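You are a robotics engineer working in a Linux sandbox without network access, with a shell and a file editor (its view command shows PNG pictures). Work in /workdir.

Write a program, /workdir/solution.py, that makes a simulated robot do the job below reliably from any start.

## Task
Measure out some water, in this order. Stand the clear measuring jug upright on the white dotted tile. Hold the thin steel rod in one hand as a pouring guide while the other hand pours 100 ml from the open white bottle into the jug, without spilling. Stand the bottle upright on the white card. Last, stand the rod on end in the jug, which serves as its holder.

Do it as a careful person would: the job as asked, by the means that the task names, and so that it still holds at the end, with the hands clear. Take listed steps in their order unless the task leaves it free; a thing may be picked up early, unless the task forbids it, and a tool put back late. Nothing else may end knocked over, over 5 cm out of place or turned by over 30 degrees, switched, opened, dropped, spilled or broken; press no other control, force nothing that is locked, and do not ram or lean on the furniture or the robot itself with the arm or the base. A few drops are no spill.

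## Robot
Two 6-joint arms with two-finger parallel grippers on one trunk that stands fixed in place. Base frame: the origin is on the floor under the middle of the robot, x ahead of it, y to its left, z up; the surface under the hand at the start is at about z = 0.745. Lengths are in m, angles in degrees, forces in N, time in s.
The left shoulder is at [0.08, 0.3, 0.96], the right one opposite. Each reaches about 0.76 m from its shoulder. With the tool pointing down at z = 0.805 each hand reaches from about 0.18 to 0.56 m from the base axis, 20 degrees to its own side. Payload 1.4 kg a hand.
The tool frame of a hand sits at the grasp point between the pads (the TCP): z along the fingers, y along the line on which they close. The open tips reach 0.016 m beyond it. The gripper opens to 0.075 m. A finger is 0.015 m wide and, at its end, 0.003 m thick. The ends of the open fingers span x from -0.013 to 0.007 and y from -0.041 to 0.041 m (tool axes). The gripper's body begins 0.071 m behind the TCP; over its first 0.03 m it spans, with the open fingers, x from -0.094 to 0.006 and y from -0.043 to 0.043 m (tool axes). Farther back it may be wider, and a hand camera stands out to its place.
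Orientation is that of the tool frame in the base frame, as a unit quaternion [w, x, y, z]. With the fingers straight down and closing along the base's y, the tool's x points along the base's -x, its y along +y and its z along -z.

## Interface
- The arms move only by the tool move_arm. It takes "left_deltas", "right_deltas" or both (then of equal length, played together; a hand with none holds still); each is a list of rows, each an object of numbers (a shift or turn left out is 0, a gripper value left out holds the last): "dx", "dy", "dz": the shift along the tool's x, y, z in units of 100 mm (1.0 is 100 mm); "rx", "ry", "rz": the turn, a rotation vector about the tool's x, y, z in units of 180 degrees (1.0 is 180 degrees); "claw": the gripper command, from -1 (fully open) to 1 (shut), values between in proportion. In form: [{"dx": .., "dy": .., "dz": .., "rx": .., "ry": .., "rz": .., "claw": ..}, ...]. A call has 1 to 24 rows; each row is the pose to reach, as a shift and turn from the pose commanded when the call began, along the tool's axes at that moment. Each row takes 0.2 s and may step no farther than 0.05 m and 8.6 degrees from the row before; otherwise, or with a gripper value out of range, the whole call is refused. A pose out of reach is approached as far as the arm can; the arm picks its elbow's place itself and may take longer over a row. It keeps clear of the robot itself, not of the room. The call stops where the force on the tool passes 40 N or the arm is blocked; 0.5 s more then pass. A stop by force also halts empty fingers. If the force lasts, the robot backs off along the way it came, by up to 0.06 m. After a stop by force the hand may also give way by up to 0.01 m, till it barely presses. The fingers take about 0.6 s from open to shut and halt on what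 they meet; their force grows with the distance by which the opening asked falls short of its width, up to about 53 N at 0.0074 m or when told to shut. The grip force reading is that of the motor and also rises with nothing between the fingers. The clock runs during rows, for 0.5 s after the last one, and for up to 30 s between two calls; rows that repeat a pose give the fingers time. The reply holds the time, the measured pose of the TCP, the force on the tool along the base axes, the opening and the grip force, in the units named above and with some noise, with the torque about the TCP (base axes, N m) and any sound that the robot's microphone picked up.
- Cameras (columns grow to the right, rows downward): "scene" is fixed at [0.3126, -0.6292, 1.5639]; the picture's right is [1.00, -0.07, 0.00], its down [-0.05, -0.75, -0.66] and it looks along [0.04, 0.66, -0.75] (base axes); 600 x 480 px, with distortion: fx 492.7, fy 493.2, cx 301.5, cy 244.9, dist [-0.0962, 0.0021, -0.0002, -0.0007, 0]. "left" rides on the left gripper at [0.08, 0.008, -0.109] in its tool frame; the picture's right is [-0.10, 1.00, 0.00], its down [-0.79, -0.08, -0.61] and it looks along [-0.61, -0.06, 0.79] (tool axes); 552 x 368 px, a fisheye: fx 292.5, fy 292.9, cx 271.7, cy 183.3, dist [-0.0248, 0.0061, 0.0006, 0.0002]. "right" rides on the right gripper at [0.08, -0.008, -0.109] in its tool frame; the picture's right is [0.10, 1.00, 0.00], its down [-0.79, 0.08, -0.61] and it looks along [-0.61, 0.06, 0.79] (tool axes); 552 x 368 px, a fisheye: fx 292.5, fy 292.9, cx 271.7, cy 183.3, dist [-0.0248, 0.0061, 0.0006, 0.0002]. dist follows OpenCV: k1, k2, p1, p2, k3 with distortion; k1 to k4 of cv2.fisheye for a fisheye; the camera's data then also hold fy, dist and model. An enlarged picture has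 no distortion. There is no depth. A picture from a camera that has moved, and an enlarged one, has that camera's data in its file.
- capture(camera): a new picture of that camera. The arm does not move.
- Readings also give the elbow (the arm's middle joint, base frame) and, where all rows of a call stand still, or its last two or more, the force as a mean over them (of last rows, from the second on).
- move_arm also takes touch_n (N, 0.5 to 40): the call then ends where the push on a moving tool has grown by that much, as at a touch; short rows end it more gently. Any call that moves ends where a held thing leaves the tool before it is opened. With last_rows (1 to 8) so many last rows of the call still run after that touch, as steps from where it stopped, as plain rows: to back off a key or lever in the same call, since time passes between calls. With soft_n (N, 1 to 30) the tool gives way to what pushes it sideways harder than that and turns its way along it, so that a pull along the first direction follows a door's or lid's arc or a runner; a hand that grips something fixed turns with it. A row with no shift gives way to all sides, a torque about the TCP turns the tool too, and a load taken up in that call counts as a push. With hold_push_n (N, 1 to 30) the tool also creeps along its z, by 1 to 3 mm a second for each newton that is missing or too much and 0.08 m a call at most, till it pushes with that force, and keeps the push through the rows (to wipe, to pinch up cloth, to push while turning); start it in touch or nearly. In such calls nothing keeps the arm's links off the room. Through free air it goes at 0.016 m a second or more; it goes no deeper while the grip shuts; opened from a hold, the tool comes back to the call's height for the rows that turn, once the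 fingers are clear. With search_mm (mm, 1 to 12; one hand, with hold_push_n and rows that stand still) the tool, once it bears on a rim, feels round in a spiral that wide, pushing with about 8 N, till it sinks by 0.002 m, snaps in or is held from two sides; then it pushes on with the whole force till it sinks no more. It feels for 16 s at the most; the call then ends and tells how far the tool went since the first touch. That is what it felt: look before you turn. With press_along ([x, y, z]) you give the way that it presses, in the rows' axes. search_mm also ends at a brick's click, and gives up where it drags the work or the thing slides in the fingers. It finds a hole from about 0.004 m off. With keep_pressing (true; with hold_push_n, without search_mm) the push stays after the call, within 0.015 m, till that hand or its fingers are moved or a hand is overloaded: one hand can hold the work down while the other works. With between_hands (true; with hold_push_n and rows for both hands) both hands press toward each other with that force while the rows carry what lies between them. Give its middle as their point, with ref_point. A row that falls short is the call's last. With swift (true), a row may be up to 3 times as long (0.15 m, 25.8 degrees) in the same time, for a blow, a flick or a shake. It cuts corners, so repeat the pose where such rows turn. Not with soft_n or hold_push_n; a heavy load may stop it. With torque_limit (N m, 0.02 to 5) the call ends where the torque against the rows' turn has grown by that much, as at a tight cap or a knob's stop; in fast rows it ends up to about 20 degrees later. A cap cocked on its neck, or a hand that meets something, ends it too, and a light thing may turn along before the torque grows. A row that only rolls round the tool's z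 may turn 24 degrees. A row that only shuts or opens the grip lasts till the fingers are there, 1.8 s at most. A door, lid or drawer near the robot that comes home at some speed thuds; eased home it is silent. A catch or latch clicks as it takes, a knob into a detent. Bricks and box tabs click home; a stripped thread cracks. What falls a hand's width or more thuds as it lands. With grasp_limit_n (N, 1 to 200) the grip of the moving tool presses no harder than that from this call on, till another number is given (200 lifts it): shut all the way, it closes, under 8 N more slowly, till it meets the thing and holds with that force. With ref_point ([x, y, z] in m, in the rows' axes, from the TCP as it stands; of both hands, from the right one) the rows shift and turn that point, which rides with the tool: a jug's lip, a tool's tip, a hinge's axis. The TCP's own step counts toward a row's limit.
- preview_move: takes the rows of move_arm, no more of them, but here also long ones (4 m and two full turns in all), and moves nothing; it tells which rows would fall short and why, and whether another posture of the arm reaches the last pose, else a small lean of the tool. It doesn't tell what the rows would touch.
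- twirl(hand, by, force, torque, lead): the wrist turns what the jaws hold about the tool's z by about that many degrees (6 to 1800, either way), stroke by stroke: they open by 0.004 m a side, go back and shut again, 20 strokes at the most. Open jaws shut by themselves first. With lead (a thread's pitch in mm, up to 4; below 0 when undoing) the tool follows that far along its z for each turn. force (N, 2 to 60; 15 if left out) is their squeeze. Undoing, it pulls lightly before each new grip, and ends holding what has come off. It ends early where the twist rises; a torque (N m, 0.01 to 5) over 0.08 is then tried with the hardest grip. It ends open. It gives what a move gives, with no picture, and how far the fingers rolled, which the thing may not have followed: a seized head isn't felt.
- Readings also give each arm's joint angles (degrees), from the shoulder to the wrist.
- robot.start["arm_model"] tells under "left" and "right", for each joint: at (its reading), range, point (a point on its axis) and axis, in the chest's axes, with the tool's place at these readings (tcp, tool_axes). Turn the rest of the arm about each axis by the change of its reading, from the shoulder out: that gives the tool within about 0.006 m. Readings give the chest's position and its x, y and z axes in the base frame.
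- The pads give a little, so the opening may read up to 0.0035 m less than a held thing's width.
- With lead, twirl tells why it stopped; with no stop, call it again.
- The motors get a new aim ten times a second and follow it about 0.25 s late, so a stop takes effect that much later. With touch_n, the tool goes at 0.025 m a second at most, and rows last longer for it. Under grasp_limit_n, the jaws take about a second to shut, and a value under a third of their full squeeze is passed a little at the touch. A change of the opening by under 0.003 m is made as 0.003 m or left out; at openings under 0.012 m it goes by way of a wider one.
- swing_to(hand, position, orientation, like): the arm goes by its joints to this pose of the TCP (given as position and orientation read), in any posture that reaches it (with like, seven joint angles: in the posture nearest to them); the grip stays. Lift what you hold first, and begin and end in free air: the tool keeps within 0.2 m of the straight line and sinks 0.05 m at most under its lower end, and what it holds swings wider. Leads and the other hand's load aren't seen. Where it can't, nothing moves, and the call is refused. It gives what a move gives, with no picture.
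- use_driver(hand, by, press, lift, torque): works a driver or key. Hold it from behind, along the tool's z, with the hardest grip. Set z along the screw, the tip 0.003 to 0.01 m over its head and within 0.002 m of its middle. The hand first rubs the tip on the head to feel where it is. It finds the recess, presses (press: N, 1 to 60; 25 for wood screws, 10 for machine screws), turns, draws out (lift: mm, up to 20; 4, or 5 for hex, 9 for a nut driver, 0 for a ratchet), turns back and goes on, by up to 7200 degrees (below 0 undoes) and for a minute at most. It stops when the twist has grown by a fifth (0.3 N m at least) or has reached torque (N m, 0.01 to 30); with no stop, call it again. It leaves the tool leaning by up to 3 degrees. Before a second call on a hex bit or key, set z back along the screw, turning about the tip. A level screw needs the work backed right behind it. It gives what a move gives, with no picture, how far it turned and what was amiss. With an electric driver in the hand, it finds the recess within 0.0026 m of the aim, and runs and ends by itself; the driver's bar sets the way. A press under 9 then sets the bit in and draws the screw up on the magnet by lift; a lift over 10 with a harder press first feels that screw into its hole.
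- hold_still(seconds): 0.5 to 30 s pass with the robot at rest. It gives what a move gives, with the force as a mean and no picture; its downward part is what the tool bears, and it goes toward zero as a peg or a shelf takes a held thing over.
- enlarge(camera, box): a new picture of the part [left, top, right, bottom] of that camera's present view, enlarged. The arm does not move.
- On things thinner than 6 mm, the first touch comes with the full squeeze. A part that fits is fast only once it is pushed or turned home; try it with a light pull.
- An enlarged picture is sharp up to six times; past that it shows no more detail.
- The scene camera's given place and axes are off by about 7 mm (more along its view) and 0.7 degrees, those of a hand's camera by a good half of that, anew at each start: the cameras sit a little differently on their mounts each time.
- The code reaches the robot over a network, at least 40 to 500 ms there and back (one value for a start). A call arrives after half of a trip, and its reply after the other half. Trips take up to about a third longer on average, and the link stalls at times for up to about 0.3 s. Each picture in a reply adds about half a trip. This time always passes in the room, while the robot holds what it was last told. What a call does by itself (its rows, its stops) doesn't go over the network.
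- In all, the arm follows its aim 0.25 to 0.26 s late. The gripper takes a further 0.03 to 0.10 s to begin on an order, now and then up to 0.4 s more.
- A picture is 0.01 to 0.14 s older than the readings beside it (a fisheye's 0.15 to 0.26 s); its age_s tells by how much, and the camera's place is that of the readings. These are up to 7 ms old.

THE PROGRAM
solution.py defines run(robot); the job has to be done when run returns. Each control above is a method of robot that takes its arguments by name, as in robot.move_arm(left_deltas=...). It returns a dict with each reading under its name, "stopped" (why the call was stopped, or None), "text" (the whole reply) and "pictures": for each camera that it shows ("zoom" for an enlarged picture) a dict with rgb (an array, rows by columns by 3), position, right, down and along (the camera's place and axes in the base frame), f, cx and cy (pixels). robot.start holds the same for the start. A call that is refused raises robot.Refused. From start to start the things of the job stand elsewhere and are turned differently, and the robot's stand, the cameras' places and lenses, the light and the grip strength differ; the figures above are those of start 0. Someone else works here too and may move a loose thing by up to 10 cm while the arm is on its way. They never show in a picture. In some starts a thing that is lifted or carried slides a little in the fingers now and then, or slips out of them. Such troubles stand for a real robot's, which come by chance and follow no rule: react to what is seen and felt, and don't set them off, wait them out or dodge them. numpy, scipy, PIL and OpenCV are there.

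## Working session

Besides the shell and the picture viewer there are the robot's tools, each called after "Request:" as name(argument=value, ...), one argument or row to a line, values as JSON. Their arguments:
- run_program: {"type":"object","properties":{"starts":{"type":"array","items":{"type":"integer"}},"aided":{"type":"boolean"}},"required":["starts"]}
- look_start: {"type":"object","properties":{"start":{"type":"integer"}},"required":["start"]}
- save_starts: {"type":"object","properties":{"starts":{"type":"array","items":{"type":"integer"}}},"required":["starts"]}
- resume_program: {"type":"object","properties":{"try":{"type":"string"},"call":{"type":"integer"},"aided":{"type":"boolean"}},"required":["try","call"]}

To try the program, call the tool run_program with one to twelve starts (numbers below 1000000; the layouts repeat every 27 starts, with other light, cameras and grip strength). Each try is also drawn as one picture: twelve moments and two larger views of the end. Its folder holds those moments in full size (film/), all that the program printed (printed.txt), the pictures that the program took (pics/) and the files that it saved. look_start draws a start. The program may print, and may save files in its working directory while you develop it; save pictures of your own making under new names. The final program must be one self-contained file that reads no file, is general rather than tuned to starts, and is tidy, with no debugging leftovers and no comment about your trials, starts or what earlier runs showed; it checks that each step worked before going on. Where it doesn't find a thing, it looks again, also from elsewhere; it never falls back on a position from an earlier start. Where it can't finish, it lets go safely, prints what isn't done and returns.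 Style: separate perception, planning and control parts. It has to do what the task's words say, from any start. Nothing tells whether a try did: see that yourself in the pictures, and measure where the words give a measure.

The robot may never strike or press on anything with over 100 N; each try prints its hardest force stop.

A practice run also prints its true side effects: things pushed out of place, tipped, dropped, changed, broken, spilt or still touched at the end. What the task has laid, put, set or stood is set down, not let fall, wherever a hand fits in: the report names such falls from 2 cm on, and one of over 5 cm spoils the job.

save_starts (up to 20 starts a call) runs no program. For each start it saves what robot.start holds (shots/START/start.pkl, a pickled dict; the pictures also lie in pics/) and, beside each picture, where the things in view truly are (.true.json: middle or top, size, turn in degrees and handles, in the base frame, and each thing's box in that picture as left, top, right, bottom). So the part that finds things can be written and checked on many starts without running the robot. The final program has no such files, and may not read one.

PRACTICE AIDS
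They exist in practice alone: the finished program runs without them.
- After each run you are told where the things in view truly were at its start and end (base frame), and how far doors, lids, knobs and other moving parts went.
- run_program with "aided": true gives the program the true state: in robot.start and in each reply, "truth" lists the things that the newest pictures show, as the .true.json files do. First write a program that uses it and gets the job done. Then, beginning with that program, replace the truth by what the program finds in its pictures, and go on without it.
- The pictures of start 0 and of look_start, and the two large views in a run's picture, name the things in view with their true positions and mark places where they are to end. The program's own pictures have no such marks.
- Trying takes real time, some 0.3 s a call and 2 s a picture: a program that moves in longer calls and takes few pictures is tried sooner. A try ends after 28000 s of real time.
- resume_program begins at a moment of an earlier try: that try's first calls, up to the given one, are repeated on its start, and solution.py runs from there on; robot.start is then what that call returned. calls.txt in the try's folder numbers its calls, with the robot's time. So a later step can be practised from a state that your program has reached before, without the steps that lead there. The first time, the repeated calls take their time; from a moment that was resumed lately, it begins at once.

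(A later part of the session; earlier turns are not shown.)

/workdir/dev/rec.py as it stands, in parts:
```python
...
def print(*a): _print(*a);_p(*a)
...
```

```bash
cd /workdir; cat src/36_finding.py; cat src/34_outlines.py
```

```text
# ======================================================================================
# Perception: finding the things on the bench
# ======================================================================================

SHAPES = {
    "jug": Lathe(((JUG_FOOT, 0, JUG_RIM - 0.0005, JUG_HEIGHT, 8),),
                 ((JUG_RIM - 0.0005, JUG_HEIGHT + 0.0005, 44, True), (0.0475, 0.0045, 14, True),
                  (0.05, 0.001, 9, False))),
    "bottle": Lathe(((BOTTLE_RADIUS, 0.01, BOTTLE_RADIUS, 0.124, 10), (0.032, 0.131, 0.018, 0.158, 4)),
                    (*((BOTTLE_RADIUS, height, 8, False) for height in (0.004, 0.038, 0.103, 0.113)),
                     (0.0177, 0.1705, 5, False), (0.0137, BOTTLE_HEIGHT, 10, True))),
    "rod": Lathe(((ROD_FOOT, 0.001, ROD_FOOT, 0.022, 6), (ROD_FOOT, 0.022, ROD_RADIUS, 0.03, 8),
                  (ROD_RADIUS, 0.03, ROD_RADIUS, 0.148, 12)), ((ROD_FOOT, 0, 10, True), (0.005, ROD_LENGTH, 6, True))),
    "card": Rectangle(CARD_HALF),
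}
ROD_TOP = Lathe(((ROD_RADIUS, 0.065, ROD_RADIUS, 0.148, 16),))  # the part that shows well inside the jug
JUG_HANDLE = ((Lathe(((0.0058, 0.03, 0.0072, 0.12, 14),)), shift([0.0945, 0, 0]), 0.75),
              (Lathe(((0.008, 0.063, 0.008, 0.085, 5),)), shift([0, 0, 0.133]) @ turn(Y, math.pi / 2), 0.25))
JUG_SCALE = rad(-83)
GOOD_MATCH = {"jug": 0.17, "bottle": 0.3, "rod": 0.28, "card": 0.4}
ROD_IN_JUG_MATCH = 0.175


class Map:
    """A grid of points on the bench, and what the pictures show there."""

    def __init__(self, low, high, step):
        x, y = np.meshgrid(np.arange(low[0], high[0], step), np.arange(low[1], high[1], step), indexing="ij")
        self.points, self.step = np.stack([x, y, BENCH + 0 * x], -1), step

    def layers(self, views, height=0.0):
        """For each view: the logarithm of its colours on the grid, levelled, and where they can be used."""
        for view in views:
            pixels = view.project(self.points + height * UP)
            colour, usable = np.log(sample(view.rgb.astype(np.float32), pixels) + 12), view.usable(pixels)
            if usable.any():
                yield colour - np.median(colour[usable], 0), usable

    def colours(self, views, height=0.0):
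        """The median over the views, which leaves out what stands above the bench."""
        layers = [np.where(usable[..., None], colour, np.inf) for colour, usable in self.layers(views, height)]
        stack = np.sort(layers, 0)
        middle = np.maximum(np.isfinite(stack).sum(0) - 1, 0) // 2
        return np.nan_to_num(np.take_along_axis(stack, middle[None], 0)[0], posinf=0.0)

    def bar(self, yaw, half_length, half_width):
        """Filter that takes the mean over a turned rectangle."""
        points = np.abs(sheet(turn(Z, -yaw), 0.11, self.step)[..., :2])
        return np.clip(([half_length, half_width] - points) / self.step + 0.5, 0, 1).prod(-1).T

    def mean(self, image, weights):
        return cv2.filter2D(image.astype(np.float32), -1, weights / weights.sum(), borderType=cv2.BORDER_CONSTANT)

    def apart_from(self, scene, names):
        radii = {"tile": 0.065, "card": 0.05, "bottle": 0.05, "jug": 0.05, "cap": 0.03}
        clear = np.ones(self.points.shape[:2], bool)
        for name in set(names) & set(scene.poses):
            clear &= norm(self.points[..., :2] - scene.place(name)[:2]) > radii[name]
        return clear

    def peaks(self, score, count, apart=0.04):
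        """Grid indices of the best places, some way from each other."""
        score = score.copy()
        for _ in range(count):
            index = np.unravel_index(score.argmax(), score.shape)
            yield index
            score[norm(self.points - self.points[index]) < apart] = -np.inf


def bench_map(scene, step):
    return Map((scene.bench_edge, -0.42), (scene.bench_edge + BENCH_DEPTH + 0.02, 0.55), step)


def find_bench_edge(views):
    """Where the dark floor gives way to the bench, or None."""
    area = Map((0.12, -0.15), (0.5, 0.35), 0.004)
    profile = np.median(np.exp(area.colours(views).mean(2)), 1)
    rise = ndimage.gaussian_filter1d(profile, 2, order=1) / profile[-15:].mean()
    return area.points[rise.argmax(), 0, 0] if rise.max() > 0.03 else None


def white_patches(views, scene, count):
    """Places where the tile may be."""
    area = bench_map(scene, 0.005)
    light = area.colours(views, TILE_TOP - BENCH).mean(2)
    return [area.points[index] for index in area.peaks(blur(light, 4) - blur(light, 12), count, 0.09)]


def find_cap(views, scene):
    area = bench_map(scene, 0.004)
    colour = area.colours(views, 0.01)
    blue = blur(colour[..., 2] - colour[..., 0], 2) * area.apart_from(scene, ["bottle"])
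    return shift(area.points[next(area.peaks(blue, 1))]) if blue.max() > 0.5 else None


def card_guesses(area, views, scene):
    yaws = rad(np.arange(0, 180, 10))
    light = area.colours(views).mean(2)
    scores = []
    for yaw in yaws:
        inner, outer = area.bar(yaw, *CARD_HALF), area.bar(yaw, *(CARD_HALF + 0.012))
        scores.append(area.mean(light, inner) - area.mean(light, outer - inner))
    scores = np.array(scores) * area.apart_from(scene, ["tile"])
    return [raised(shift(area.points[i, j]), CARD_TOP - BENCH) @ turn(Z, yaws[scores[:, i, j].argmax()])
            for i, j in area.peaks(scores.max(0), 2)]


def rod_guesses(area, views, scene):
    yaws = rad(np.arange(0, 180, 5))
    edges, weight = 0.0, 1.0
    for colour, usable in area.layers(views, 0.005):
        light = blur(colour.mean(2), 0.7)
        dx, dy = np.gradient(light)
        usable = cv2.erode(usable.astype(np.uint8), np.ones((5, 5)))
        edges = edges + usable * (dx + 1j * dy) ** 2 / (dx * dx + dy * dy + 0.03 ** 2)
        weight = weight + usable
    edges = edges / weight * scene.on_bench(area.points) * area.apart_from(scene, ["tile", "bottle"])
    if "card" in scene.poses:
        edges *= (np.abs(apply(inverse(scene["card"]), area.points)[..., :2]) > CARD_HALF + 0.008).any(-1)
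    scores = []
    for yaw in yaws:
        along = -(edges * np.exp(-2j * yaw)).real
        inner, outer = area.bar(yaw, ROD_LENGTH / 2, 0.007), area.bar(yaw, ROD_LENGTH / 2 + 0.03, 0.007)
        scores.append(area.mean(along, inner) - 0.8 * area.mean(along, outer - inner))
    scores = np.array(scores)
    return [lying_rod(area.points[i, j], yaws[scores[:, i, j].argmax()]) for i, j in area.peaks(scores.max(0), 3)]


def standing_guesses(name, area, views, scene):
    clear = area.apart_from(scene, ["bottle", "card"] if name == "jug" else ["tile"])
    places, scores = scene.ground(area.points), np.zeros(clear.shape)
    scores[clear] = outline_score(SHAPES[name], shift(places[clear]), views, 0.0025)
    return [shift(places[index]) for index in area.peaks(scores, 3 if name == "jug" else 2)]


def scale_marks(views, pose, yaws):
    """How much red print shows on the jug's wall towards each of the yaws."""
    angles, heights = np.meshgrid(yaws, np.arange(0.012, 0.128, 0.001))
    points = apply(pose, jug_radius(heights)[..., None] * heading(angles) + heights[..., None] * UP)
    total, count = 0.0, 0.5
    for view in views:
        colour = np.log(view.rgb.astype(np.float32) + 12)
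        red = blur(colour[..., 0] - colour[..., 1], 0.8)
        marks = np.clip(red - blur(red, 0.008 * view.focal[0] / norm(pose[:3, 3] - view.eye)) - 0.05, 0, 0.1)
        pixels = view.project(points)
        facing = (unit(view.eye - points) * (heading(angles) @ pose[:3, :3].T)).sum(-1)
        weight = view.usable(pixels) * np.clip(4 * facing, 0, 1)
        total, count = total + weight * sample(marks, pixels), count + weight
    return ndimage.gaussian_filter1d((total / count).mean(0), len(yaws) / 24, mode="wrap")


def jug_turn(views, pose, before=None):
    """The jug's pose turned about its axis to match its handle and scale; in doubt, as it was before."""
    yaws = rad(np.arange(0, 360, 1.5))
    turned = pose @ turn(Z, yaws)
    scores = sum(share * outline_score(part, turned @ offset, views, 0.001) for part, offset, share in JUG_HANDLE)
    scores = scores + np.minimum(40 * scale_marks(views, pose, yaws + JUG_SCALE), 0.2)
    if before is not None:
        scores += 0.1 * np.exp(-(wrap(yaws + yaw_of(pose) - yaw_of(before)) / rad(15)) ** 2)
    return turned[scores.argmax()]


def refit(name, views, guess, reach):
    """Fit a thing that stands or lies on a level top; returns its pose and how well it matches."""
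    if name != "rod":
        return fit(SHAPES[name], views, guess, [0, 0, 12 * reach * (name == "card"), reach, reach, 0])
    middle, yaw = middle_of(name, guess), math.atan2(guess[1, 2], guess[0, 2])
    frame = shift(middle) @ turn(Z, yaw)
    return max((fit(SHAPES[name], views, lying_rod(middle, way), [0, 0, 8 * reach, 1.5 * reach, reach / 2, 0], frame)
                for way in (yaw, yaw + math.pi)), key=lambda found: found[1])


def find(name, views, scene):
    """The best match for a thing, round where it was last seen or else anywhere: its pose and how well it matches."""
    area, guesses = bench_map(scene, {"rod": 0.002, "card": 0.004}.get(name, 0.006)), []
    if name in scene.poses:
        near, reach = middle_of(name, scene[name]), 0.13 if name in ("jug", "bottle") else 0.22
        low, high = np.maximum(near - reach, area.points[0, 0]), np.minimum(near + reach, area.points[-1, -1])
        area = Map(low, high, area.step)
        guesses.append(scene[name])
    wide = [view for view in views if view.fisheye is not None]
    if name in ("jug", "bottle"):
        guesses += standing_guesses(name, area, wide, scene)
    else:
        guesses += (rod_guesses if name == "rod" else card_guesses)(area, wide, scene)
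    fits = [refit(name, views[::1 + len(views) // 12], guess, 0.01) for guess in guesses]
    return max(fits, key=lambda found: found[1])


def still_there(name, views, scene):
    """Whether the views bear out the place where a thing was last seen."""
    match = refit(name, views, scene[name], 0.003)[1]
    rival, rival_match = find(name, views, scene)
    outdone = rival_match > match + 0.04 and 0.01 < apart(name, rival, scene[name]) < 0.12
    return match > 0.7 * GOOD_MATCH[name] and not outdone


# How far a held thing may have turned and shifted about the pads; they close along y, and z is the thing's axis.
PLAY_IN_HAND = {"jug": [0.04, 0.08, 0.2, 0.004, 0.003, 0.008], "bottle": [0.02, 0.1, 0, 0.005, 0.002, 0.008],
                "rod": [0.03, 0.3, 0, 0.003, 0.002, 0.008]}


def find_in_hand(name, views, tool, guess):
    """Pose of a held thing in the tool frame, and how well it matches."""
    pose = tool @ guess
    frame = shift(apply(tool, PAD_DEPTH * UP))
    frame[:3, 2], frame[:3, 0] = pose[:3, 2], unit(np.cross(tool[:3, 1], pose[:3, 2]))
    frame[:3, 1] = np.cross(frame[:3, 2], frame[:3, 0])
    fits = [fit(SHAPES[name], views, pose @ shift(slide * UP), PLAY_IN_HAND[name], frame, 0.015)
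            for slide in (0, 0, -0.008, -0.016, -0.026, 0.008)]
    found, match = max(fits, key=lambda entry: entry[1] - 2 * apart(name, entry[0], pose))
    return inverse(tool) @ found, match


def both_sides_match(views, rod):
    """How well the weaker of the rod's two sides shows; a view counts the more, the longer the rod appears in it."""
    matches, lengths = [], []
    for view in views:
        points, tangents = (part.reshape(2, -1, 3) for part in ROD_TOP.outline(apply(inverse(rod), view.eye)[None]))
        points = apply(rod, points)
        total, shown = edge_match(view, points, tangents @ rod[:3, :3].T, 0.0007)
        matches.append((total / (shown + 4)).min())
        lengths.append(shown.min() * np.nan_to_num(norm(view.project(points[0, 0]) - view.project(points[0, -1]))) + 1)
    return np.average(matches, weights=lengths)


def find_rod_in_jug(views, jug):
    """The best match for a rod that stands on the jug's floor: its pose and how well it matches."""
    lean, bearing, out, veer = grid(rad(np.arange(0, 38, 2)), rad(np.arange(0, 360, 5)), np.arange(0, 0.04, 0.006),
                                    rad(np.arange(0, 360, 20)))
    rods = leaning_rod(jug[:3, 3] + out[:, None] * heading(bearing + veer), bearing, lean)
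    reach = norm((rods[:, :3, 3] + ROD_LENGTH * rods[:, :3, 2] - jug[:3, 3])[:, :2])
    rods = rods[(lean + bearing == 0) | (np.abs(reach - JUG_RIM + 0.003) < 0.008)]
    scores, places, fits = outline_score(ROD_TOP, rods, views, 0.0015), rods[:, :3] @ [0, 0, 0.11, 1], []
    for _ in range(10):
        best = scores.argmax()
        scores[norm(places - places[best]) < 0.008] = -1
        fits.append(fit(ROD_TOP, views, rods[best], [0.06, 0.06, 0, 0.006, 0.006, 0])[0])
    return max(((rod, both_sides_match(views, rod)) for rod in fits), key=lambda found: found[1])


# ======================================================================================
# Perception: matching the outlines of round things
# ======================================================================================

def edge_field(view, spread):
    """Direction of the edges as a doubled angle, faint edges counting almost as much as strong ones."""
    if spread not in view.fields:
        light = blur(np.log(grey(view) + 12), 1.0 if view.fisheye is not None else 1.5)
        dx, dy = cv2.Scharr(light, cv2.CV_32F, 1, 0), cv2.Scharr(light, cv2.CV_32F, 0, 1)
        power = dx * dx + dy * dy
        noise = 10 * np.percentile(power[view.free > 0], 35) + 1e-6
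        view.fields[spread] = blur(np.dstack([dx * dx - dy * dy, 2 * dx * dy]) / (power + noise)[..., None], spread)
    return view.fields[spread]


@dataclass
class Lathe:
    """A thing that is round about its z axis."""
    sides: tuple  # straight stretches of its outline: radius, height, radius, height, number of points
    rims: tuple = ()  # circles: radius, height, number of points, whether the far half shows too

    def outline(self, eyes):
        """Points (n, m, 3) on the outline seen from these places, and the outline's direction there."""
        distance, azimuth = norm(eyes[:, :2])[:, None], np.arctan2(eyes[:, 1], eyes[:, 0])[:, None]
        points, tangents = [], []
        for r0, z0, r1, z1, count in self.sides:
            slope, share = (r1 - r0) / (z1 - z0), (np.arange(count) + 0.5)[:, None] / count
            half = np.arccos(np.clip((r0 + slope * (eyes[:, 2:] - z0)) / distance, -1, 1))
            for out in (heading(azimuth - half), heading(azimuth + half)):
                points.append((r0 + share * (r1 - r0)) * out + (z0 + share * (z1 - z0)) * UP)
                tangents.append(np.broadcast_to(slope * out + UP, points[-1].shape))
        for radius, height, count, whole in self.rims:
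            angles = azimuth + ((np.arange(count) + 0.5) / count - 0.5) * (2 * math.pi if whole else rad(140))
            points.append(radius * heading(angles) + height * UP)
            tangents.append(heading(angles + math.pi / 2))
        return np.concatenate(points, 1), np.concatenate(tangents, 1)


@dataclass
class Rectangle:
    half: np.ndarray

    def outline(self, eyes):
        corners = np.array([(1, 1, 0), (-1, 1, 0), (-1, -1, 0), (1, -1, 0)]) * [*self.half, 0]
        sides = np.roll(corners, -1, 0) - corners
        points = (corners + np.linspace(0.05, 0.95, 12)[:, None, None] * sides).reshape(-1, 3)
        return np.tile(points, (len(eyes), 1, 1)), np.tile(unit(sides), (len(eyes), 12, 1))


def edge_match(view, points, tangents, blur_size):
    """For each row of points: the summed agreement with the picture's edges, and how many points show."""
    pixels = view.project(points)
    along = np.nan_to_num(unit(view.project(points + 0.001 * tangents) - pixels))
    spread = blur_size * view.focal[0] / norm(points.reshape(-1, 3).mean(0) - view.eye)
    edges = sample(edge_field(view, max(0.5, 2 ** (round(2 * math.log2(spread)) / 2))), pixels)
    right, down = along[..., 0], along[..., 1]
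    match = edges[..., 0] * (down ** 2 - right ** 2) - edges[..., 1] * 2 * right * down
    shows = view.usable(pixels)
    return (match * shows).sum(-1), shows.sum(-1)


def outline_score(shape, poses, views, blur_size):
    """Mean agreement of the pictures with the shape at each of the poses; what is hidden counts against it."""
    total, shown = 0.0, 0
    for view in views:
        turns, places = poses[:, :3, :3], poses[:, :3, 3]
        points, tangents = shape.outline(((view.eye - places)[:, None] @ turns)[:, 0])
        back = np.swapaxes(turns, 1, 2)
        match, count = edge_match(view, points @ back + places[:, None], tangents @ back, blur_size)
        total, shown = total + match, shown + count
    return total / (shown + 0.25 * points.shape[1] * math.sqrt(len(views)))


def fit(shape, views, guess, reach, frame=None, caution=0.004):
    """The pose near the guess at which the shape matches the pictures best, and how well it does.

    reach tells how far it may turn about, and shift along, the axes of the frame; going that far costs the caution.
    """
    frame = shift(guess[:3, 3]) if frame is None else frame
    reach = np.array(reach, float)
    count = 40 + 12 * np.count_nonzero(reach) ** 2

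    def poses(values):
        return frame @ twist(values[:, :3] * reach[:3], values[:, 3:] * reach[3:]) @ inverse(frame) @ guess

    middle, spread = np.zeros(6), 0.3 * np.eye(6)
    for blur_size in np.geomspace(max(0.001, reach[3:].max() / 4), 0.0005, 11):
        trials = RANDOM.multivariate_normal(middle, spread, count)
        scores = outline_score(shape, poses(trials), views, blur_size) - caution * (trials ** 2).sum(1)
        best = trials[np.argsort(-scores)[:count // 8]]
        middle, spread = best.mean(0), 0.25 * spread + 0.9 * np.cov(best.T)
    pose = poses(middle[None])
    return pose[0], outline_score(shape, pose, views, 0.0007)[0]
```

```bash
cd /workdir; ls runs/032_start224 runs/032_start224/film | head -40; cat runs/032_start224/printed.txt; grep -n "" runs/032_start224/calls.txt | sed -n '1,3p;150,260p' | cut -c1-200; cat dev/rec.py
```

```text
runs/032_start224:
calls.txt
film
film.png
pics
printed.txt
solution.py

runs/032_start224/film:
00_0s.png
01_47s.png
02_89s.png
03_172s.png
04_265s.png
05_380s.png
06_597s.png
07_792s.png
08_983s.png
09_1211s.png
10_1420s.png
11_1746s.png
Trouble in standing the jug on the tile: the jug has left the hand.
Trouble in standing the jug on the tile: the jug is not to be seen.
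Trouble in standing the jug on the tile: the jug is not to be seen.
Trouble in standing the jug on the tile: the jug is not to be seen.
Trouble in standing the jug on the tile: the jug is not where it seemed to be.
Trouble in standing the jug on the tile: the jug is not to be seen.
Trouble in standing the jug on the tile: the jug is not to be seen.
Trouble in standing the jug on the tile: the jug is not to be seen.
Not done: standing the jug on the tile.
Not done: pouring the water along the rod.
Not done: standing the bottle on the card.
Not done: standing the rod in the jug.
The jug holds about 0 ml.
1:1 1.1 s hold_still
2:2 1.2 s capture
3:3 1.5 s capture
150:150 251.8 s capture
151:151 252.0 s enlarge
152:152 257.1 s move_arm
153:153 257.2 s capture
154:154 257.4 s enlarge
155:155 261.1 s move_arm
156:156 261.2 s capture
157:157 261.5 s enlarge
158:158 265.3 s move_arm
159:159 265.4 s capture
160:160 265.6 s enlarge
161:161 269.5 s move_arm
162:162 269.6 s capture
163:163 269.9 s enlarge
164:164 272.5 s move_arm
165:165 274.6 s move_arm
166:166 274.8 s capture
167:167 277.8 s move_arm
168:168 277.9 s capture
169:169 281.2 s move_arm
170:170 285.5 s move_arm
171:171 289.8 s move_arm
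172:172 289.9 s capture
173:173 291.9 s move_arm
174:174 292.0 s capture
175:175 296.0 s move_arm
176:176 301.1 s move_arm
177:177 301.3 s capture
178:178 301.5 s enlarge
179:179 307.2 s move_arm
180:180 309.1 s move_arm
181:181 309.2 s capture
182:182 309.4 s enlarge
183:183 313.8 s move_arm
184:184 314.0 s capture
185:185 314.2 s enlarge
186:186 316.5 s move_arm
187:187 318.4 s move_arm
188:188 318.6 s capture
189:189 320.7 s move_arm
190:190 320.9 s capture
191:191 323.6 s move_arm
192:192 327.2 s move_arm
193:193 331.1 s move_arm
194:194 331.3 s capture
195:195 333.7 s move_arm
196:196 333.8 s capture
197:197 338.2 s move_arm
198:198 341.6 s move_arm
199:199 343.9 s move_arm
200:200 344.1 s capture
201:201 349.6 s move_arm
202:202 350.7 s move_arm
203:203 350.8 s capture
204:204 353.7 s move_arm
205:205 353.8 s capture
206:206 359.5 s move_arm
207:207 362.2 s move_arm
208:208 362.3 s capture
209:209 363.5 s hold_still
210:210 363.7 s capture
211:211 364.9 s hold_still
212:212 365.0 s capture
213:213 366.2 s hold_still
214:214 370.5 s move_arm
215:215 371.8 s move_arm
216:216 374.7 s move_arm
217:217 374.9 s capture
218:218 380.4 s move_arm
219:219 382.1 s move_arm
220:220 382.2 s capture
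221:221 384.0 s move_arm
222:222 384.2 s capture
223:223 389.8 s move_arm
224:224 394.6 s move_arm
225:225 394.8 s capture
226:226 399.9 s move_arm
227:227 405.1 s move_arm
228:228 407.0 s move_arm
229:229 407.2 s capture
230:230 411.1 s move_arm
231:231 411.3 s capture
232:232 416.9 s move_arm
233:233 419.2 s move_arm
234:234 419.3 s capture
235:235 421.6 s move_arm
236:236 421.7 s capture
237:237 427.4 s move_arm
238:238 431.3 s move_arm
239:239 431.4 s capture
240:240 434.4 s move_arm
241:241 434.5 s capture
242:242 435.7 s hold_still
243:243 435.9 s capture
244:244 437.1 s hold_still
245:245 437.2 s capture
246:246 438.5 s hold_still
247:247 443.9 s move_arm
248:248 445.2 s move_arm
249:249 449.4 s move_arm
250:250 449.5 s capture
251:251 455.1 s move_arm
252:252 458.9 s move_arm
253:253 459.1 s capture
254:254 462.0 s move_arm
255:255 462.1 s capture
256:256 464.4 s move_arm
257:257 464.5 s capture
258:258 467.6 s move_arm
259:259 467.8 s capture
260:260 473.7 s move_arm


# ---- dev recorder
import pickle as _pickle, time as _time, os as _os, traceback as _tb
np.set_printoptions(precision=4,suppress=True,linewidth=170)
_REC={'views':[],'calls':0,'truth':None,'tag':'','t':0,'off':np.zeros(3)}
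_N=dict(jug='measuring jug',tile='calibration tile',bottle='water bottle',card='index card',rod='extension bar',cap='bottle cap')
_call=Link.call
def _rec_call(self,name,**a):
    _REC['calls']+=1
    try: r=_call(self,name,**a)
    except Trouble as e:
        j=_REC.get('job');_p('  [stop]',e,j and [(np.degrees(a.joints).round().tolist(),a.held) for a in j.arms],j and Space(j.left.model,j.left.balls(),[j.body(j.right)]).clearance(j.left.joints).round(3));raise
    _REC['t']=r.get('time',_REC.get('t'))
    if r.get('truth'):
        _REC['truth']={**(_REC['truth'] or {}),**{t['name']:dict(t,call=_REC['calls']) for t in r['truth']}}
    if 'sound' in r['text'] or 'hear' in r['text']: _p('  [sound]',_REC['calls'],[l for l in r['text'].split('\n') if 'sound' in l or 'hear' in l])
    return r
Link.call=_rec_call
_vinit=View.__init__
def _rec_view(self,picture,model,gap):
    _vinit(self,picture,model,gap)
    p={k:v for k,v in picture.items() if k!='rgb'};p['png']=cv2.imencode('.png',picture['rgb'])[1];j=_REC.get('job')
    self.index=len(_REC['views'])
    _REC['views'].append(dict(picture=p,hand=model.name,gap=gap,errors=model.errors.copy(),mount=model.read_mount,truth=_REC['truth'],call=_REC['calls'],tag=_REC['tag'],t=_REC.get('t'),
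        scene=j and dict(j.scene.poses),edge=j and j.scene.bench_edge,held=j and {a.name:(a.held,a.in_hand,a.pose) for a in j.arms}))
View.__init__=_rec_view
def _vs(name,pose):
    "believed middle minus truth (mm), after the gauge offset"
    t=(_REC['truth'] or {}).get(_N[name])
    if not t: return ''
    m=middle_of(name,pose)+(pose[:3,0]*.0143 if name=='jug' else 0)
    yaw=np.degrees(math.atan2(pose[1,2],pose[0,2]) if name=='rod' else yaw_of(pose))
    return f"err {((m-_REC['off']-t['centre'])*1e3).round(0)} yaw {yaw:.0f}/{t['yaw']:.0f} tilt {np.degrees(tilt_of(pose)):.1f}/{t['tilt']}"+('' if t.get('call')==_REC['calls'] else ' (old)')
def _wrap(owner,n,after=None):
    f=getattr(owner,n) if not isinstance(owner,dict) else owner[n]
    def g(*a,**k):
        r=f(*a,**k);after(r,*a);return r
    setattr(owner,n,g) if not isinstance(owner,dict) else owner.__setitem__(n,g)
_LOG=[];_print=print
def _p(*a): _LOG.append(' '.join(map(str,(f"[{_REC['calls']} t{_REC['t']:.0f} v{len(_REC['views'])-1}]",*a))))
def print(*a): _print(*a);_p(*a)
_G=globals()
_wrap(_G,'find',lambda r,n,v,s:_p('find',n,len(v),f'{r[1]:.2f}',_vs(n,r[0])))
_wrap(_G,'jug_turn',lambda r,*a:_p('  turn',_vs('jug',r)))
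_wrap(_G,'find_in_hand',lambda r,n,v,tool,g:_p('in hand',n,f'{r[1]:.2f}','change',(difference(r[0],g)[1]*1e3).round(1),np.degrees(difference(r[0],g)[0]).round(1),_vs(n,tool@r[0])))
_wrap(_G,'calibrate',lambda r,m,s:_p('calibrate',len(s),r[1].max().round(1),np.median(r[1]).round(1)))
def _tile(r,*a):
    if _REC['truth'] and not _REC['off'].any(): _REC['off']=np.r_[r[:2,3]-_REC['truth'][_N['tile']]['centre'][:2],0]
    _p('tile',_REC['off'].round(4),_vs('tile',r))
_wrap(_G,'tile_from_dots',_tile)
_wrap(Arm,'grip',lambda r,a,*k:_p('grip',a.name,k,a.gap,a.reading('grip_force'),a.reading('wrist_force')))
_wrap(WaterGauge,'__init__',lambda r,g,*a:_p('gauge usable',g.usable.sum()))
_wrap(WaterGauge,'level',lambda r,g,rd,pat:r is not None and _p('level',f"tilt {np.degrees(tilt_of(_REC['job'].right.aim@_REC['job'].right.in_hand)):.1f}",f'{jug_volume(r):.1f} ml',[f'{jug_volume(d):.1f}/{s*1e3:.3f}' for d,s in rd]))
_wrap(_G,'find_rod_in_jug',lambda r,v,j:_p('rod in jug',f'{r[1]:.2f}',_vs('rod',r[0])))
_wrap(_G,'still_there',lambda r,n,v,s:_p('still there',n,r))
_wrap(_G,'plan_rod_shift',lambda r,*a:_p('rod shift',r is not None))
_wrap(_G,'plan_rod_rest',lambda r,s,j,ih:_p('rod rest',r and np.degrees(tilt_of(np.array(r)@ih)).round()))
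_wrap(Job,'choose_pour',lambda r,j:_p('pour',f'bearing {np.degrees(r[0].bearing):.0f} back {r[0].back} slant {np.degrees(tilt_of(r[1]@j.left.in_hand)):.0f}','bottle',np.degrees(tilt_of(j.right.in_hand)).round(),j.right.pose[2,0].round(1)))
for _n in ('get_bearings','stand_jug','take_rod','take_bottle','line_up','dose','stand_bottle','stand_rod'): _wrap(Job,_n,lambda r,j,*a,n=_n:_p('== done',n))
_settle=Arm.settle
def _rsettle(self,*a):
    w=self.aim;e=lambda:(difference(self.pose,w)[1]*1e3).round().astype(int).tolist();b=e();_settle(self,*a)
    if self.held and max(map(abs,b))>5: _p('  settle',self.name,self.held,b,e())
Arm.settle=_rsettle
_ginit=Cell.__init__
def _init(self,robot): _ginit(self,robot);_REC['job']=self
Cell.__init__=_init
_run=run
def run(robot):
    t=_time.time()
    if robot.start.get('truth'): _REC['truth']={x['name']:x for x in robot.start['truth']}
    try: _run(robot)
    except Exception: print(_tb.format_exc())
    finally:
        open('log.txt','w').write('\n'.join(_LOG)+'\n');_pickle.dump(_REC['views'],open('views.pkl','wb'));print('real time',round(_time.time()-t),'cpu',round(_time.process_time()),'calls',_REC['calls'],'pictures',len(_REC['views']),'MB',__import__('resource').getrusage(0).ru_maxrss//1024)
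_sroute=Space.route
def _rroute(self,a,b,m):
    r=_sroute(self,a,b,m)
    if not r: _p('  no route',self.model.name,len(self.hand),len(self.obstacles),m,self.clearance([a,b]).round(3))
    return r
Space.route=_rroute
_agrip=Arm.grip
def _rgrip(self,*a):
    if a==(0,) and self.held=='rod' and self.gap<.013: _p('  before firm grip',self.gap,self.reading('grip_force'))
    _agrip(self,*a)
Arm.grip=_rgrip
```

```bash
cd /workdir; sed -n '105,152p' runs/032_start224/calls.txt | tr '\n' ';'; echo; ls runs/032_start224/pics | tr '\n' ' ' | cut -c1-1500; echo; cat runs/032_start225/printed.txt; cat dev/m1.py
```

```text
105 169.6 s enlarge;106 172.3 s move_arm;107 173.8 s move_arm;108 180.2 s move_arm;109 181.4 s move_arm;110 181.6 s capture;111 183.4 s move_arm;112 184.7 s move_arm;113 185.9 s move_arm;114 187.8 s move_arm;115 189.1 s move_arm;116 190.3 s move_arm;117 191.6 s move_arm;118 192.8 s move_arm;119 194.3 s move_arm;120 196.3 s move_arm;121 198.0 s move_arm;122 199.8 s move_arm;123 201.7 s move_arm;124 203.6 s move_arm;125 204.8 s move_arm;126 206.7 s move_arm;127 209.0 s move_arm;128 209.1 s capture;129 209.3 s enlarge;130 213.1 s move_arm;131 213.2 s capture;132 213.4 s enlarge;133 219.6 s move_arm;134 225.1 s move_arm;135 226.3 s move_arm;136 226.4 s capture;137 226.7 s enlarge;138 232.5 s move_arm;139 235.2 s move_arm;140 235.3 s capture;141 236.7 s move_arm;142 238.1 s move_arm;143 240.0 s move_arm;144 243.8 s move_arm;145 245.1 s move_arm;146 248.5 s move_arm;147 248.6 s capture;148 248.8 s enlarge;149 251.7 s move_arm;150 251.8 s capture;151 252.0 s enlarge;152 257.1 s move_arm;
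000_left.json 000_left.png 000_right.json 000_right.png 000_scene.json 000_scene.png 002_left.json 002_left.png 003_right.json 003_right.png 007_left.json 007_left.png 008_right.json 008_right.png 012_left.json 012_left.png 014_left.json 014_left.png 019_right.json 019_right.png 022_right.json 022_right.png 026_right.json 026_right.png 027_zoom.json 027_zoom.png 031_right.json 031_right.png 032_zoom.json 032_zoom.png 036_left.json 036_left.png 037_zoom.json 037_zoom.png 040_left.json 040_left.png 041_zoom.json 041_zoom.png 043_left.json 043_left.png 044_zoom.json 044_zoom.png 047_left.json 047_left.png 048_zoom.json 048_zoom.png 050_left.json 050_left.png 051_zoom.json 051_zoom.png 054_left.json 054_left.png 056_left.json 056_left.png 058_left.json 058_left.png 060_zoom.json 060_zoom.png 064_left.json 064_left.png 065_zoom.json 065_zoom.png 068_left.json 068_left.png 069_zoom.json 069_zoom.png 071_left.json 071_left.png 072_zoom.json 072_zoom.png 075_left.json 075_left.png 076_zoom.json 076_zoom.png 080_right.json 080_right.png 081_zoom.json 081_zoom.png 083_right.json 083_right.png 084_zoom.json 084_zoom.png 087_right.json 087_right.png 088_zoom.json 088_zoom.png 091_right.json 091_right.png 092_zoom.json 092_zoom.png 094_right.json 094_right.png 095_zoom.json 095_zoom.png 098_right.json 098_right.png 099_zoom.json 099_zoom.png 103_right.json 103_right.png 104_zoom.json 104_zoom.png 107_right.json 107_right.png 108_zoom.json 108_zoom.png 110_right.json 110_right.png 111_zoom

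Trouble in standing the jug on the tile: the jug has left the hand.
The jug holds about 99 ml.
import cv2,sys,glob,numpy as np
from common import tile
ims=[]
for a in sys.argv[1:]:
    r,n=a.split(':')
    for k in n.split(','):
        f=glob.glob(f'/workdir/runs/{r}*/pics/{int(k):03d}_*.png')[0];im=cv2.imread(f);im=cv2.resize(im,(int(im.shape[1]*368/im.shape[0]),368));c=np.zeros((368,552,3),np.uint8);c[:,:min(552,im.shape[1])]=im[:,:552];cv2.putText(c,r[-3:]+' '+f.split('/')[-1],(4,14),0,.5,(0,255,255));ims.append(c)
while len(ims)%3: ims.append(ims[0]*0)
cv2.imwrite('a.png',np.vstack([np.hstack(ims[i:i+3]) for i in range(0,len(ims),3)]))
```

```bash
cd /workdir/dev; ls ../runs/032_start224/pics | grep png | sed -n '50,80p' | tr '\n' ' '; python m1.py 032_start224:124,$(ls ../runs/032_start224/pics | grep png | awk -F_ '$1>124 && $1<168{printf "%d,",$1}' | sed 's/,$//'); python -c "
import cv2;print(cv2.imread('a.png').shape)"
```

```text
103_right.png 104_zoom.png 107_right.png 108_zoom.png 110_right.png 111_zoom.png 114_right.png 115_zoom.png 119_left.png 120_zoom.png 122_left.png 123_zoom.png 125_left.png 126_zoom.png 133_left.png 153_right.png 154_zoom.png 157_right.png 158_zoom.png 163_right.png 164_zoom.png 167_left.png 175_right.png 176_zoom.png 179_right.png 180_zoom.png 182_right.png 183_zoom.png 185_right.png 186_zoom.png 189_right.png (736, 1656, 3)Traceback (most recent call last):
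  File "/workdir/dev/m1.py", line 7, in <module>
    f=glob.glob(f'/workdir/runs/{r}*/pics/{int(k):03d}_*.png')[0];im=cv2.imread(f);im=cv2.resize(im,(int(im.shape[1]*368/im.shape[0]),368));c=np.zeros((368,552,3),np.uint8);c[:,:min(552,im.shape[1])]=im[:,:552];cv2.putText(c,r[-3:]+' '+f.split('/')[-1],(4,14),0,.5,(0,255,255));ims.append(c)
      ~~~~~~~~~~~~~~~~~~~~~~~~~~~~~~~~~~~~~~~~~~~~~~~~~~~~~~~~^^^
IndexError: list index out of range
```

```bash
cd /workdir/dev; python m1.py 032_start224:122,125,133,153,154,157,158,163,164,167,175,176; cat ../runs/032_start224/pics/153_right.json | head -40; head -50 ../runs/032_start224/calls.txt | tr '\n' ';'
```

```text
{"position": [0.3069, -0.3208, 1.0075], "right": [-0.5304, 0.8147, 0.2345], "down": [0.4149, 0.0082, 0.9098], "along": [0.7392, 0.5799, -0.3424], "f": 292.5, "cx": 271.7, "cy": 183.3, "fy": 292.9, "dist": [-0.0248, 0.0061, 0.0006, 0.0002], "model": "fisheye", "age_s": 0.214}1 1.1 s hold_still;2 1.2 s capture;3 1.5 s capture;4 5.1 s move_arm;5 8.8 s move_arm;6 8.9 s capture;7 9.1 s capture;8 10.5 s move_arm;9 12.4 s move_arm;10 12.6 s capture;11 15.1 s move_arm;12 15.3 s capture;13 17.8 s move_arm;14 19.1 s move_arm;15 21.2 s move_arm;16 21.4 s capture;17 23.5 s move_arm;18 23.7 s capture;19 26.0 s move_arm;20 30.8 s move_arm;21 30.9 s capture;22 31.2 s enlarge;23 36.0 s move_arm;24 38.6 s move_arm;25 38.7 s capture;26 38.9 s enlarge;27 41.5 s move_arm;28 44.7 s move_arm;29 44.8 s capture;30 45.0 s enlarge;31 47.4 s move_arm;32 47.6 s capture;33 47.8 s enlarge;34 51.6 s move_arm;35 51.7 s capture;36 52.0 s enlarge;37 54.8 s move_arm;38 54.9 s capture;39 55.1 s enlarge;40 57.4 s move_arm;41 57.5 s capture;42 57.7 s enlarge;43 60.1 s move_arm;44 60.3 s capture;45 61.5 s hold_still;46 61.6 s capture;47 62.9 s hold_still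;48 63.0 s capture;49 64.2 s hold_still;50 64.3 s enlarge;
```

View /workdir/dev/a.png

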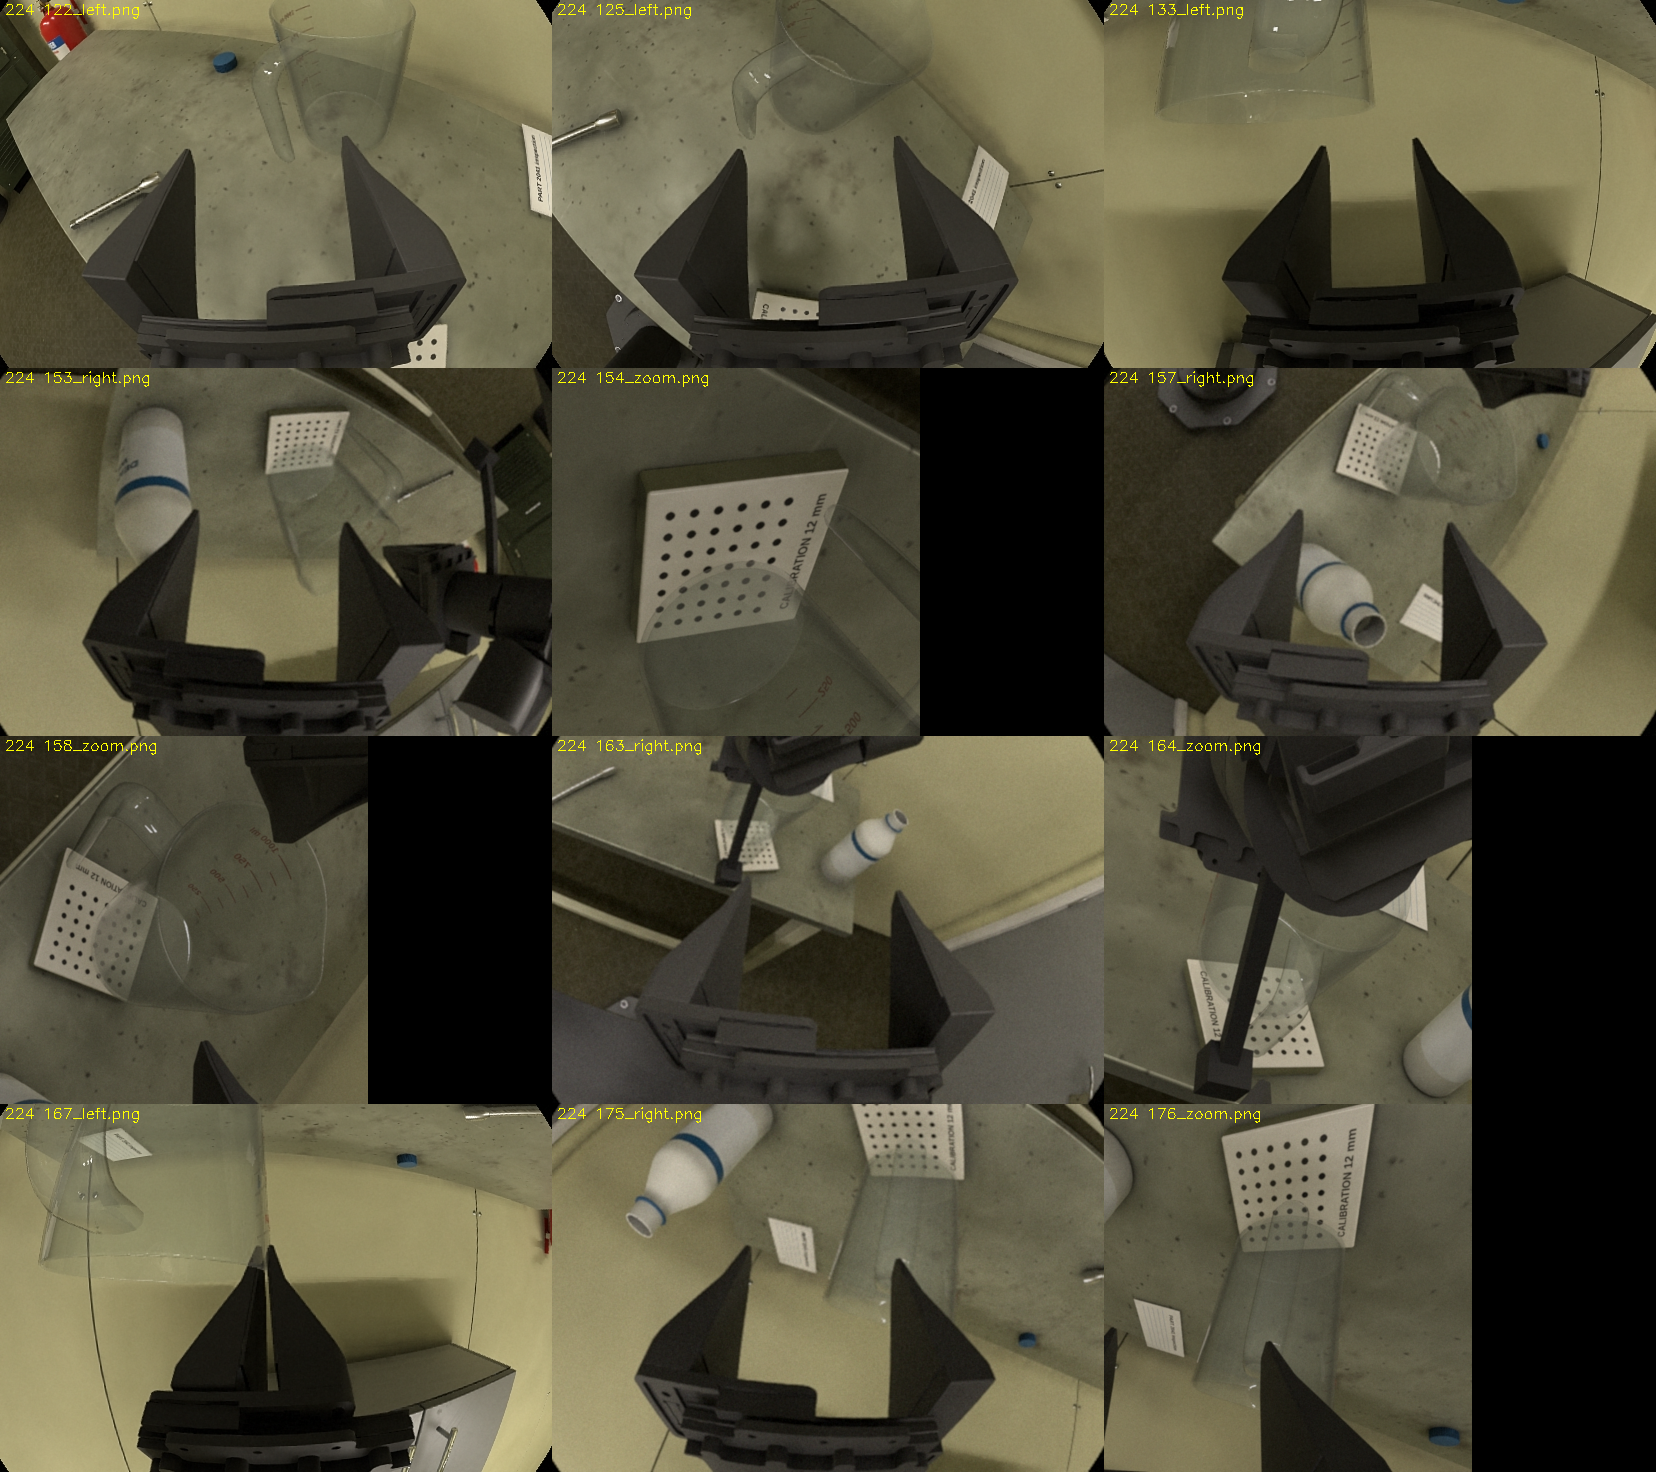

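```bash
cd /workdir; cp solution.py dev/final_v1.py; cat > solution.py <<'E'
def run(robot):
    s=robot.start
    print({k:s[k] for k in s if k.startswith('left_') and 'joint' not in k}); print(s['text'][:600])
    for cam in ('left','scene'):
        r=robot.capture(camera=cam)
        for t in r.get('truth',[]):
            if 'jug' in t['name'] or 'tile' in t['name']: print(cam,t)
E
```

```text
(no output)
```

Request:
resume_program(
  try="032_start224",
  call=119,
  aided=true,
)

```text
start 224: the program ran to its end; ended at 195 s after 2 calls; force stops 0; side effects: jug is still touched; picture: runs/033_start224/film.png
truly, at the start (base frame, m): measuring jug middle [0.68, 0.06, 0.817], turned 169.0 degrees; calibration tile middle [0.472, -0.094, 0.753], turned -154.0 degrees; extension bar middle [0.469, 0.243, 0.754], turned 145.0 degrees; water bottle middle [0.511, -0.276, 0.839], turned -1.0 degrees; index card middle [0.755, -0.203, 0.746], turned 10.0 degrees; bottle cap middle [0.73, 0.27, 0.753], turned 0.0 degrees
truly, at the end (base frame, m): measuring jug middle [0.678, 0.063, 0.819], turned 167.0 degrees; calibration tile middle [0.472, -0.094, 0.753], turned -154.0 degrees; extension bar middle [0.469, 0.243, 0.754], turned 145.0 degrees; water bottle middle [0.511, -0.276, 0.839], turned -1.0 degrees; index card middle [0.755, -0.203, 0.746], turned 10.0 degrees; bottle cap middle [0.73, 0.27, 0.753], turned 0.0 degrees
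{'left_position': [0.6883, 0.1156, 0.8682], 'left_orientation': [0.487, -0.147, 0.857, 0.083], 'left_wrist_force': [2.0, -1.8, 0.1], 'left_mean force': [3.12, -1.95, -0.24], 'left_wrist_torque': [0.01, -0.03, -0.01], 'left_finger_gap': 0.009, 'left_grip_force': 52.6, 'left_elbow': [0.2939, 0.1979, 1.079]}
time: 194.3
left_position: [0.6883, 0.1156, 0.8682]
left_orientation: [0.487, -0.147, 0.857, 0.083]
left_wrist_force: [2.0, -1.8, 0.1]
left_mean force: [3.12, -1.95, -0.24]
left_wrist_torque: [0.01, -0.03, -0.01]
left_finger_gap: 0.009
left_grip_force: 52.6
left_joint angles: [23.6, 63.2, 0.0, 49.9, 16.1, 125.9, 25.6]
left_elbow: [0.2939, 0.1979, 1.079]
right_position: [0.2797, -0.3245, 1.0025]
right_orientation: [0.138, -0.19, 0.972, 0.021]
right_wrist_force: [0.6, -0.8, 0.6]
right_mean force: [0.37, -0.57, 0.48]
right_wrist_torque: [-0.04, 0.01, 0.0]
right_finger_gap: 0.0749
right_grip_force
left {'name': 'measuring jug', 'centre': [0.678, 0.063, 0.819], 'size': [0.173, 0.12, 0.145], 'yaw': 167.0, 'tilt': 2, 'foot_top_z': [0.743, 0.894], 'handles': [[0.599, 0.08, 0.824]]}
left {'name': 'calibration tile', 'centre': [0.472, -0.094, 0.753], 'size': [0.1, 0.1, 0.016], 'yaw': -154.0, 'tilt': 0, 'foot_top_z': [0.745, 0.761]}
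scene {'name': 'measuring jug', 'centre': [0.678, 0.063, 0.819], 'size': [0.173, 0.12, 0.145], 'yaw': 167.0, 'tilt': 2, 'foot_top_z': [0.743, 0.894], 'handles': [[0.599, 0.08, 0.824]]}
scene {'name': 'calibration tile', 'centre': [0.472, -0.094, 0.753], 'size': [0.1, 0.1, 0.016], 'yaw': -154.0, 'tilt': 0, 'foot_top_z': [0.745, 0.761]}
```

```bash
cd /workdir; cat > solution.py <<'E'
def run(robot):
    s=robot.start
    print({k:s[k] for k in s if k.startswith('left_') and 'joint' not in k})
    for cam in ('scene',):
        r=robot.capture(camera=cam)
        for t in r.get('truth',[]):
            if 'jug' in t['name']: print(cam,t)
    robot.capture(camera='left')
E
```

```text
(no output)
```

Request:
resume_program(
  try="032_start224",
  call=122,
  aided=true,
)

```text
start 224: the program ran to its end; ended at 200 s after 2 calls; force stops 0; side effects: jug is still touched; picture: runs/034_start224/film.png
truly, at the start (base frame, m): measuring jug middle [0.68, 0.06, 0.817], turned 169.0 degrees; calibration tile middle [0.472, -0.094, 0.753], turned -154.0 degrees; extension bar middle [0.469, 0.243, 0.754], turned 145.0 degrees; water bottle middle [0.511, -0.276, 0.839], turned -1.0 degrees; index card middle [0.755, -0.203, 0.746], turned 10.0 degrees; bottle cap middle [0.73, 0.27, 0.753], turned 0.0 degrees
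truly, at the end (base frame, m): measuring jug middle [0.651, 0.026, 0.846], turned -173.0 degrees; calibration tile middle [0.472, -0.094, 0.753], turned -154.0 degrees; extension bar middle [0.469, 0.243, 0.754], turned 145.0 degrees; water bottle middle [0.511, -0.276, 0.839], turned -1.0 degrees; index card middle [0.755, -0.203, 0.746], turned 10.0 degrees; bottle cap middle [0.73, 0.27, 0.753], turned 0.0 degrees
{'left_position': [0.6336, 0.0777, 0.9179], 'left_orientation': [0.494, -0.138, 0.855, 0.077], 'left_wrist_force': [4.4, -3.2, -1.6], 'left_wrist_torque': [0.03, -0.05, -0.04], 'left_finger_gap': 0.0026, 'left_grip_force': 53.0, 'left_elbow': [0.253, 0.1909, 1.1309]}
scene {'name': 'measuring jug', 'centre': [0.651, 0.026, 0.846], 'size': [0.173, 0.12, 0.145], 'yaw': -173.0, 'tilt': 10, 'foot_top_z': [0.758, 0.934], 'handles': [[0.571, 0.016, 0.839]]}
```

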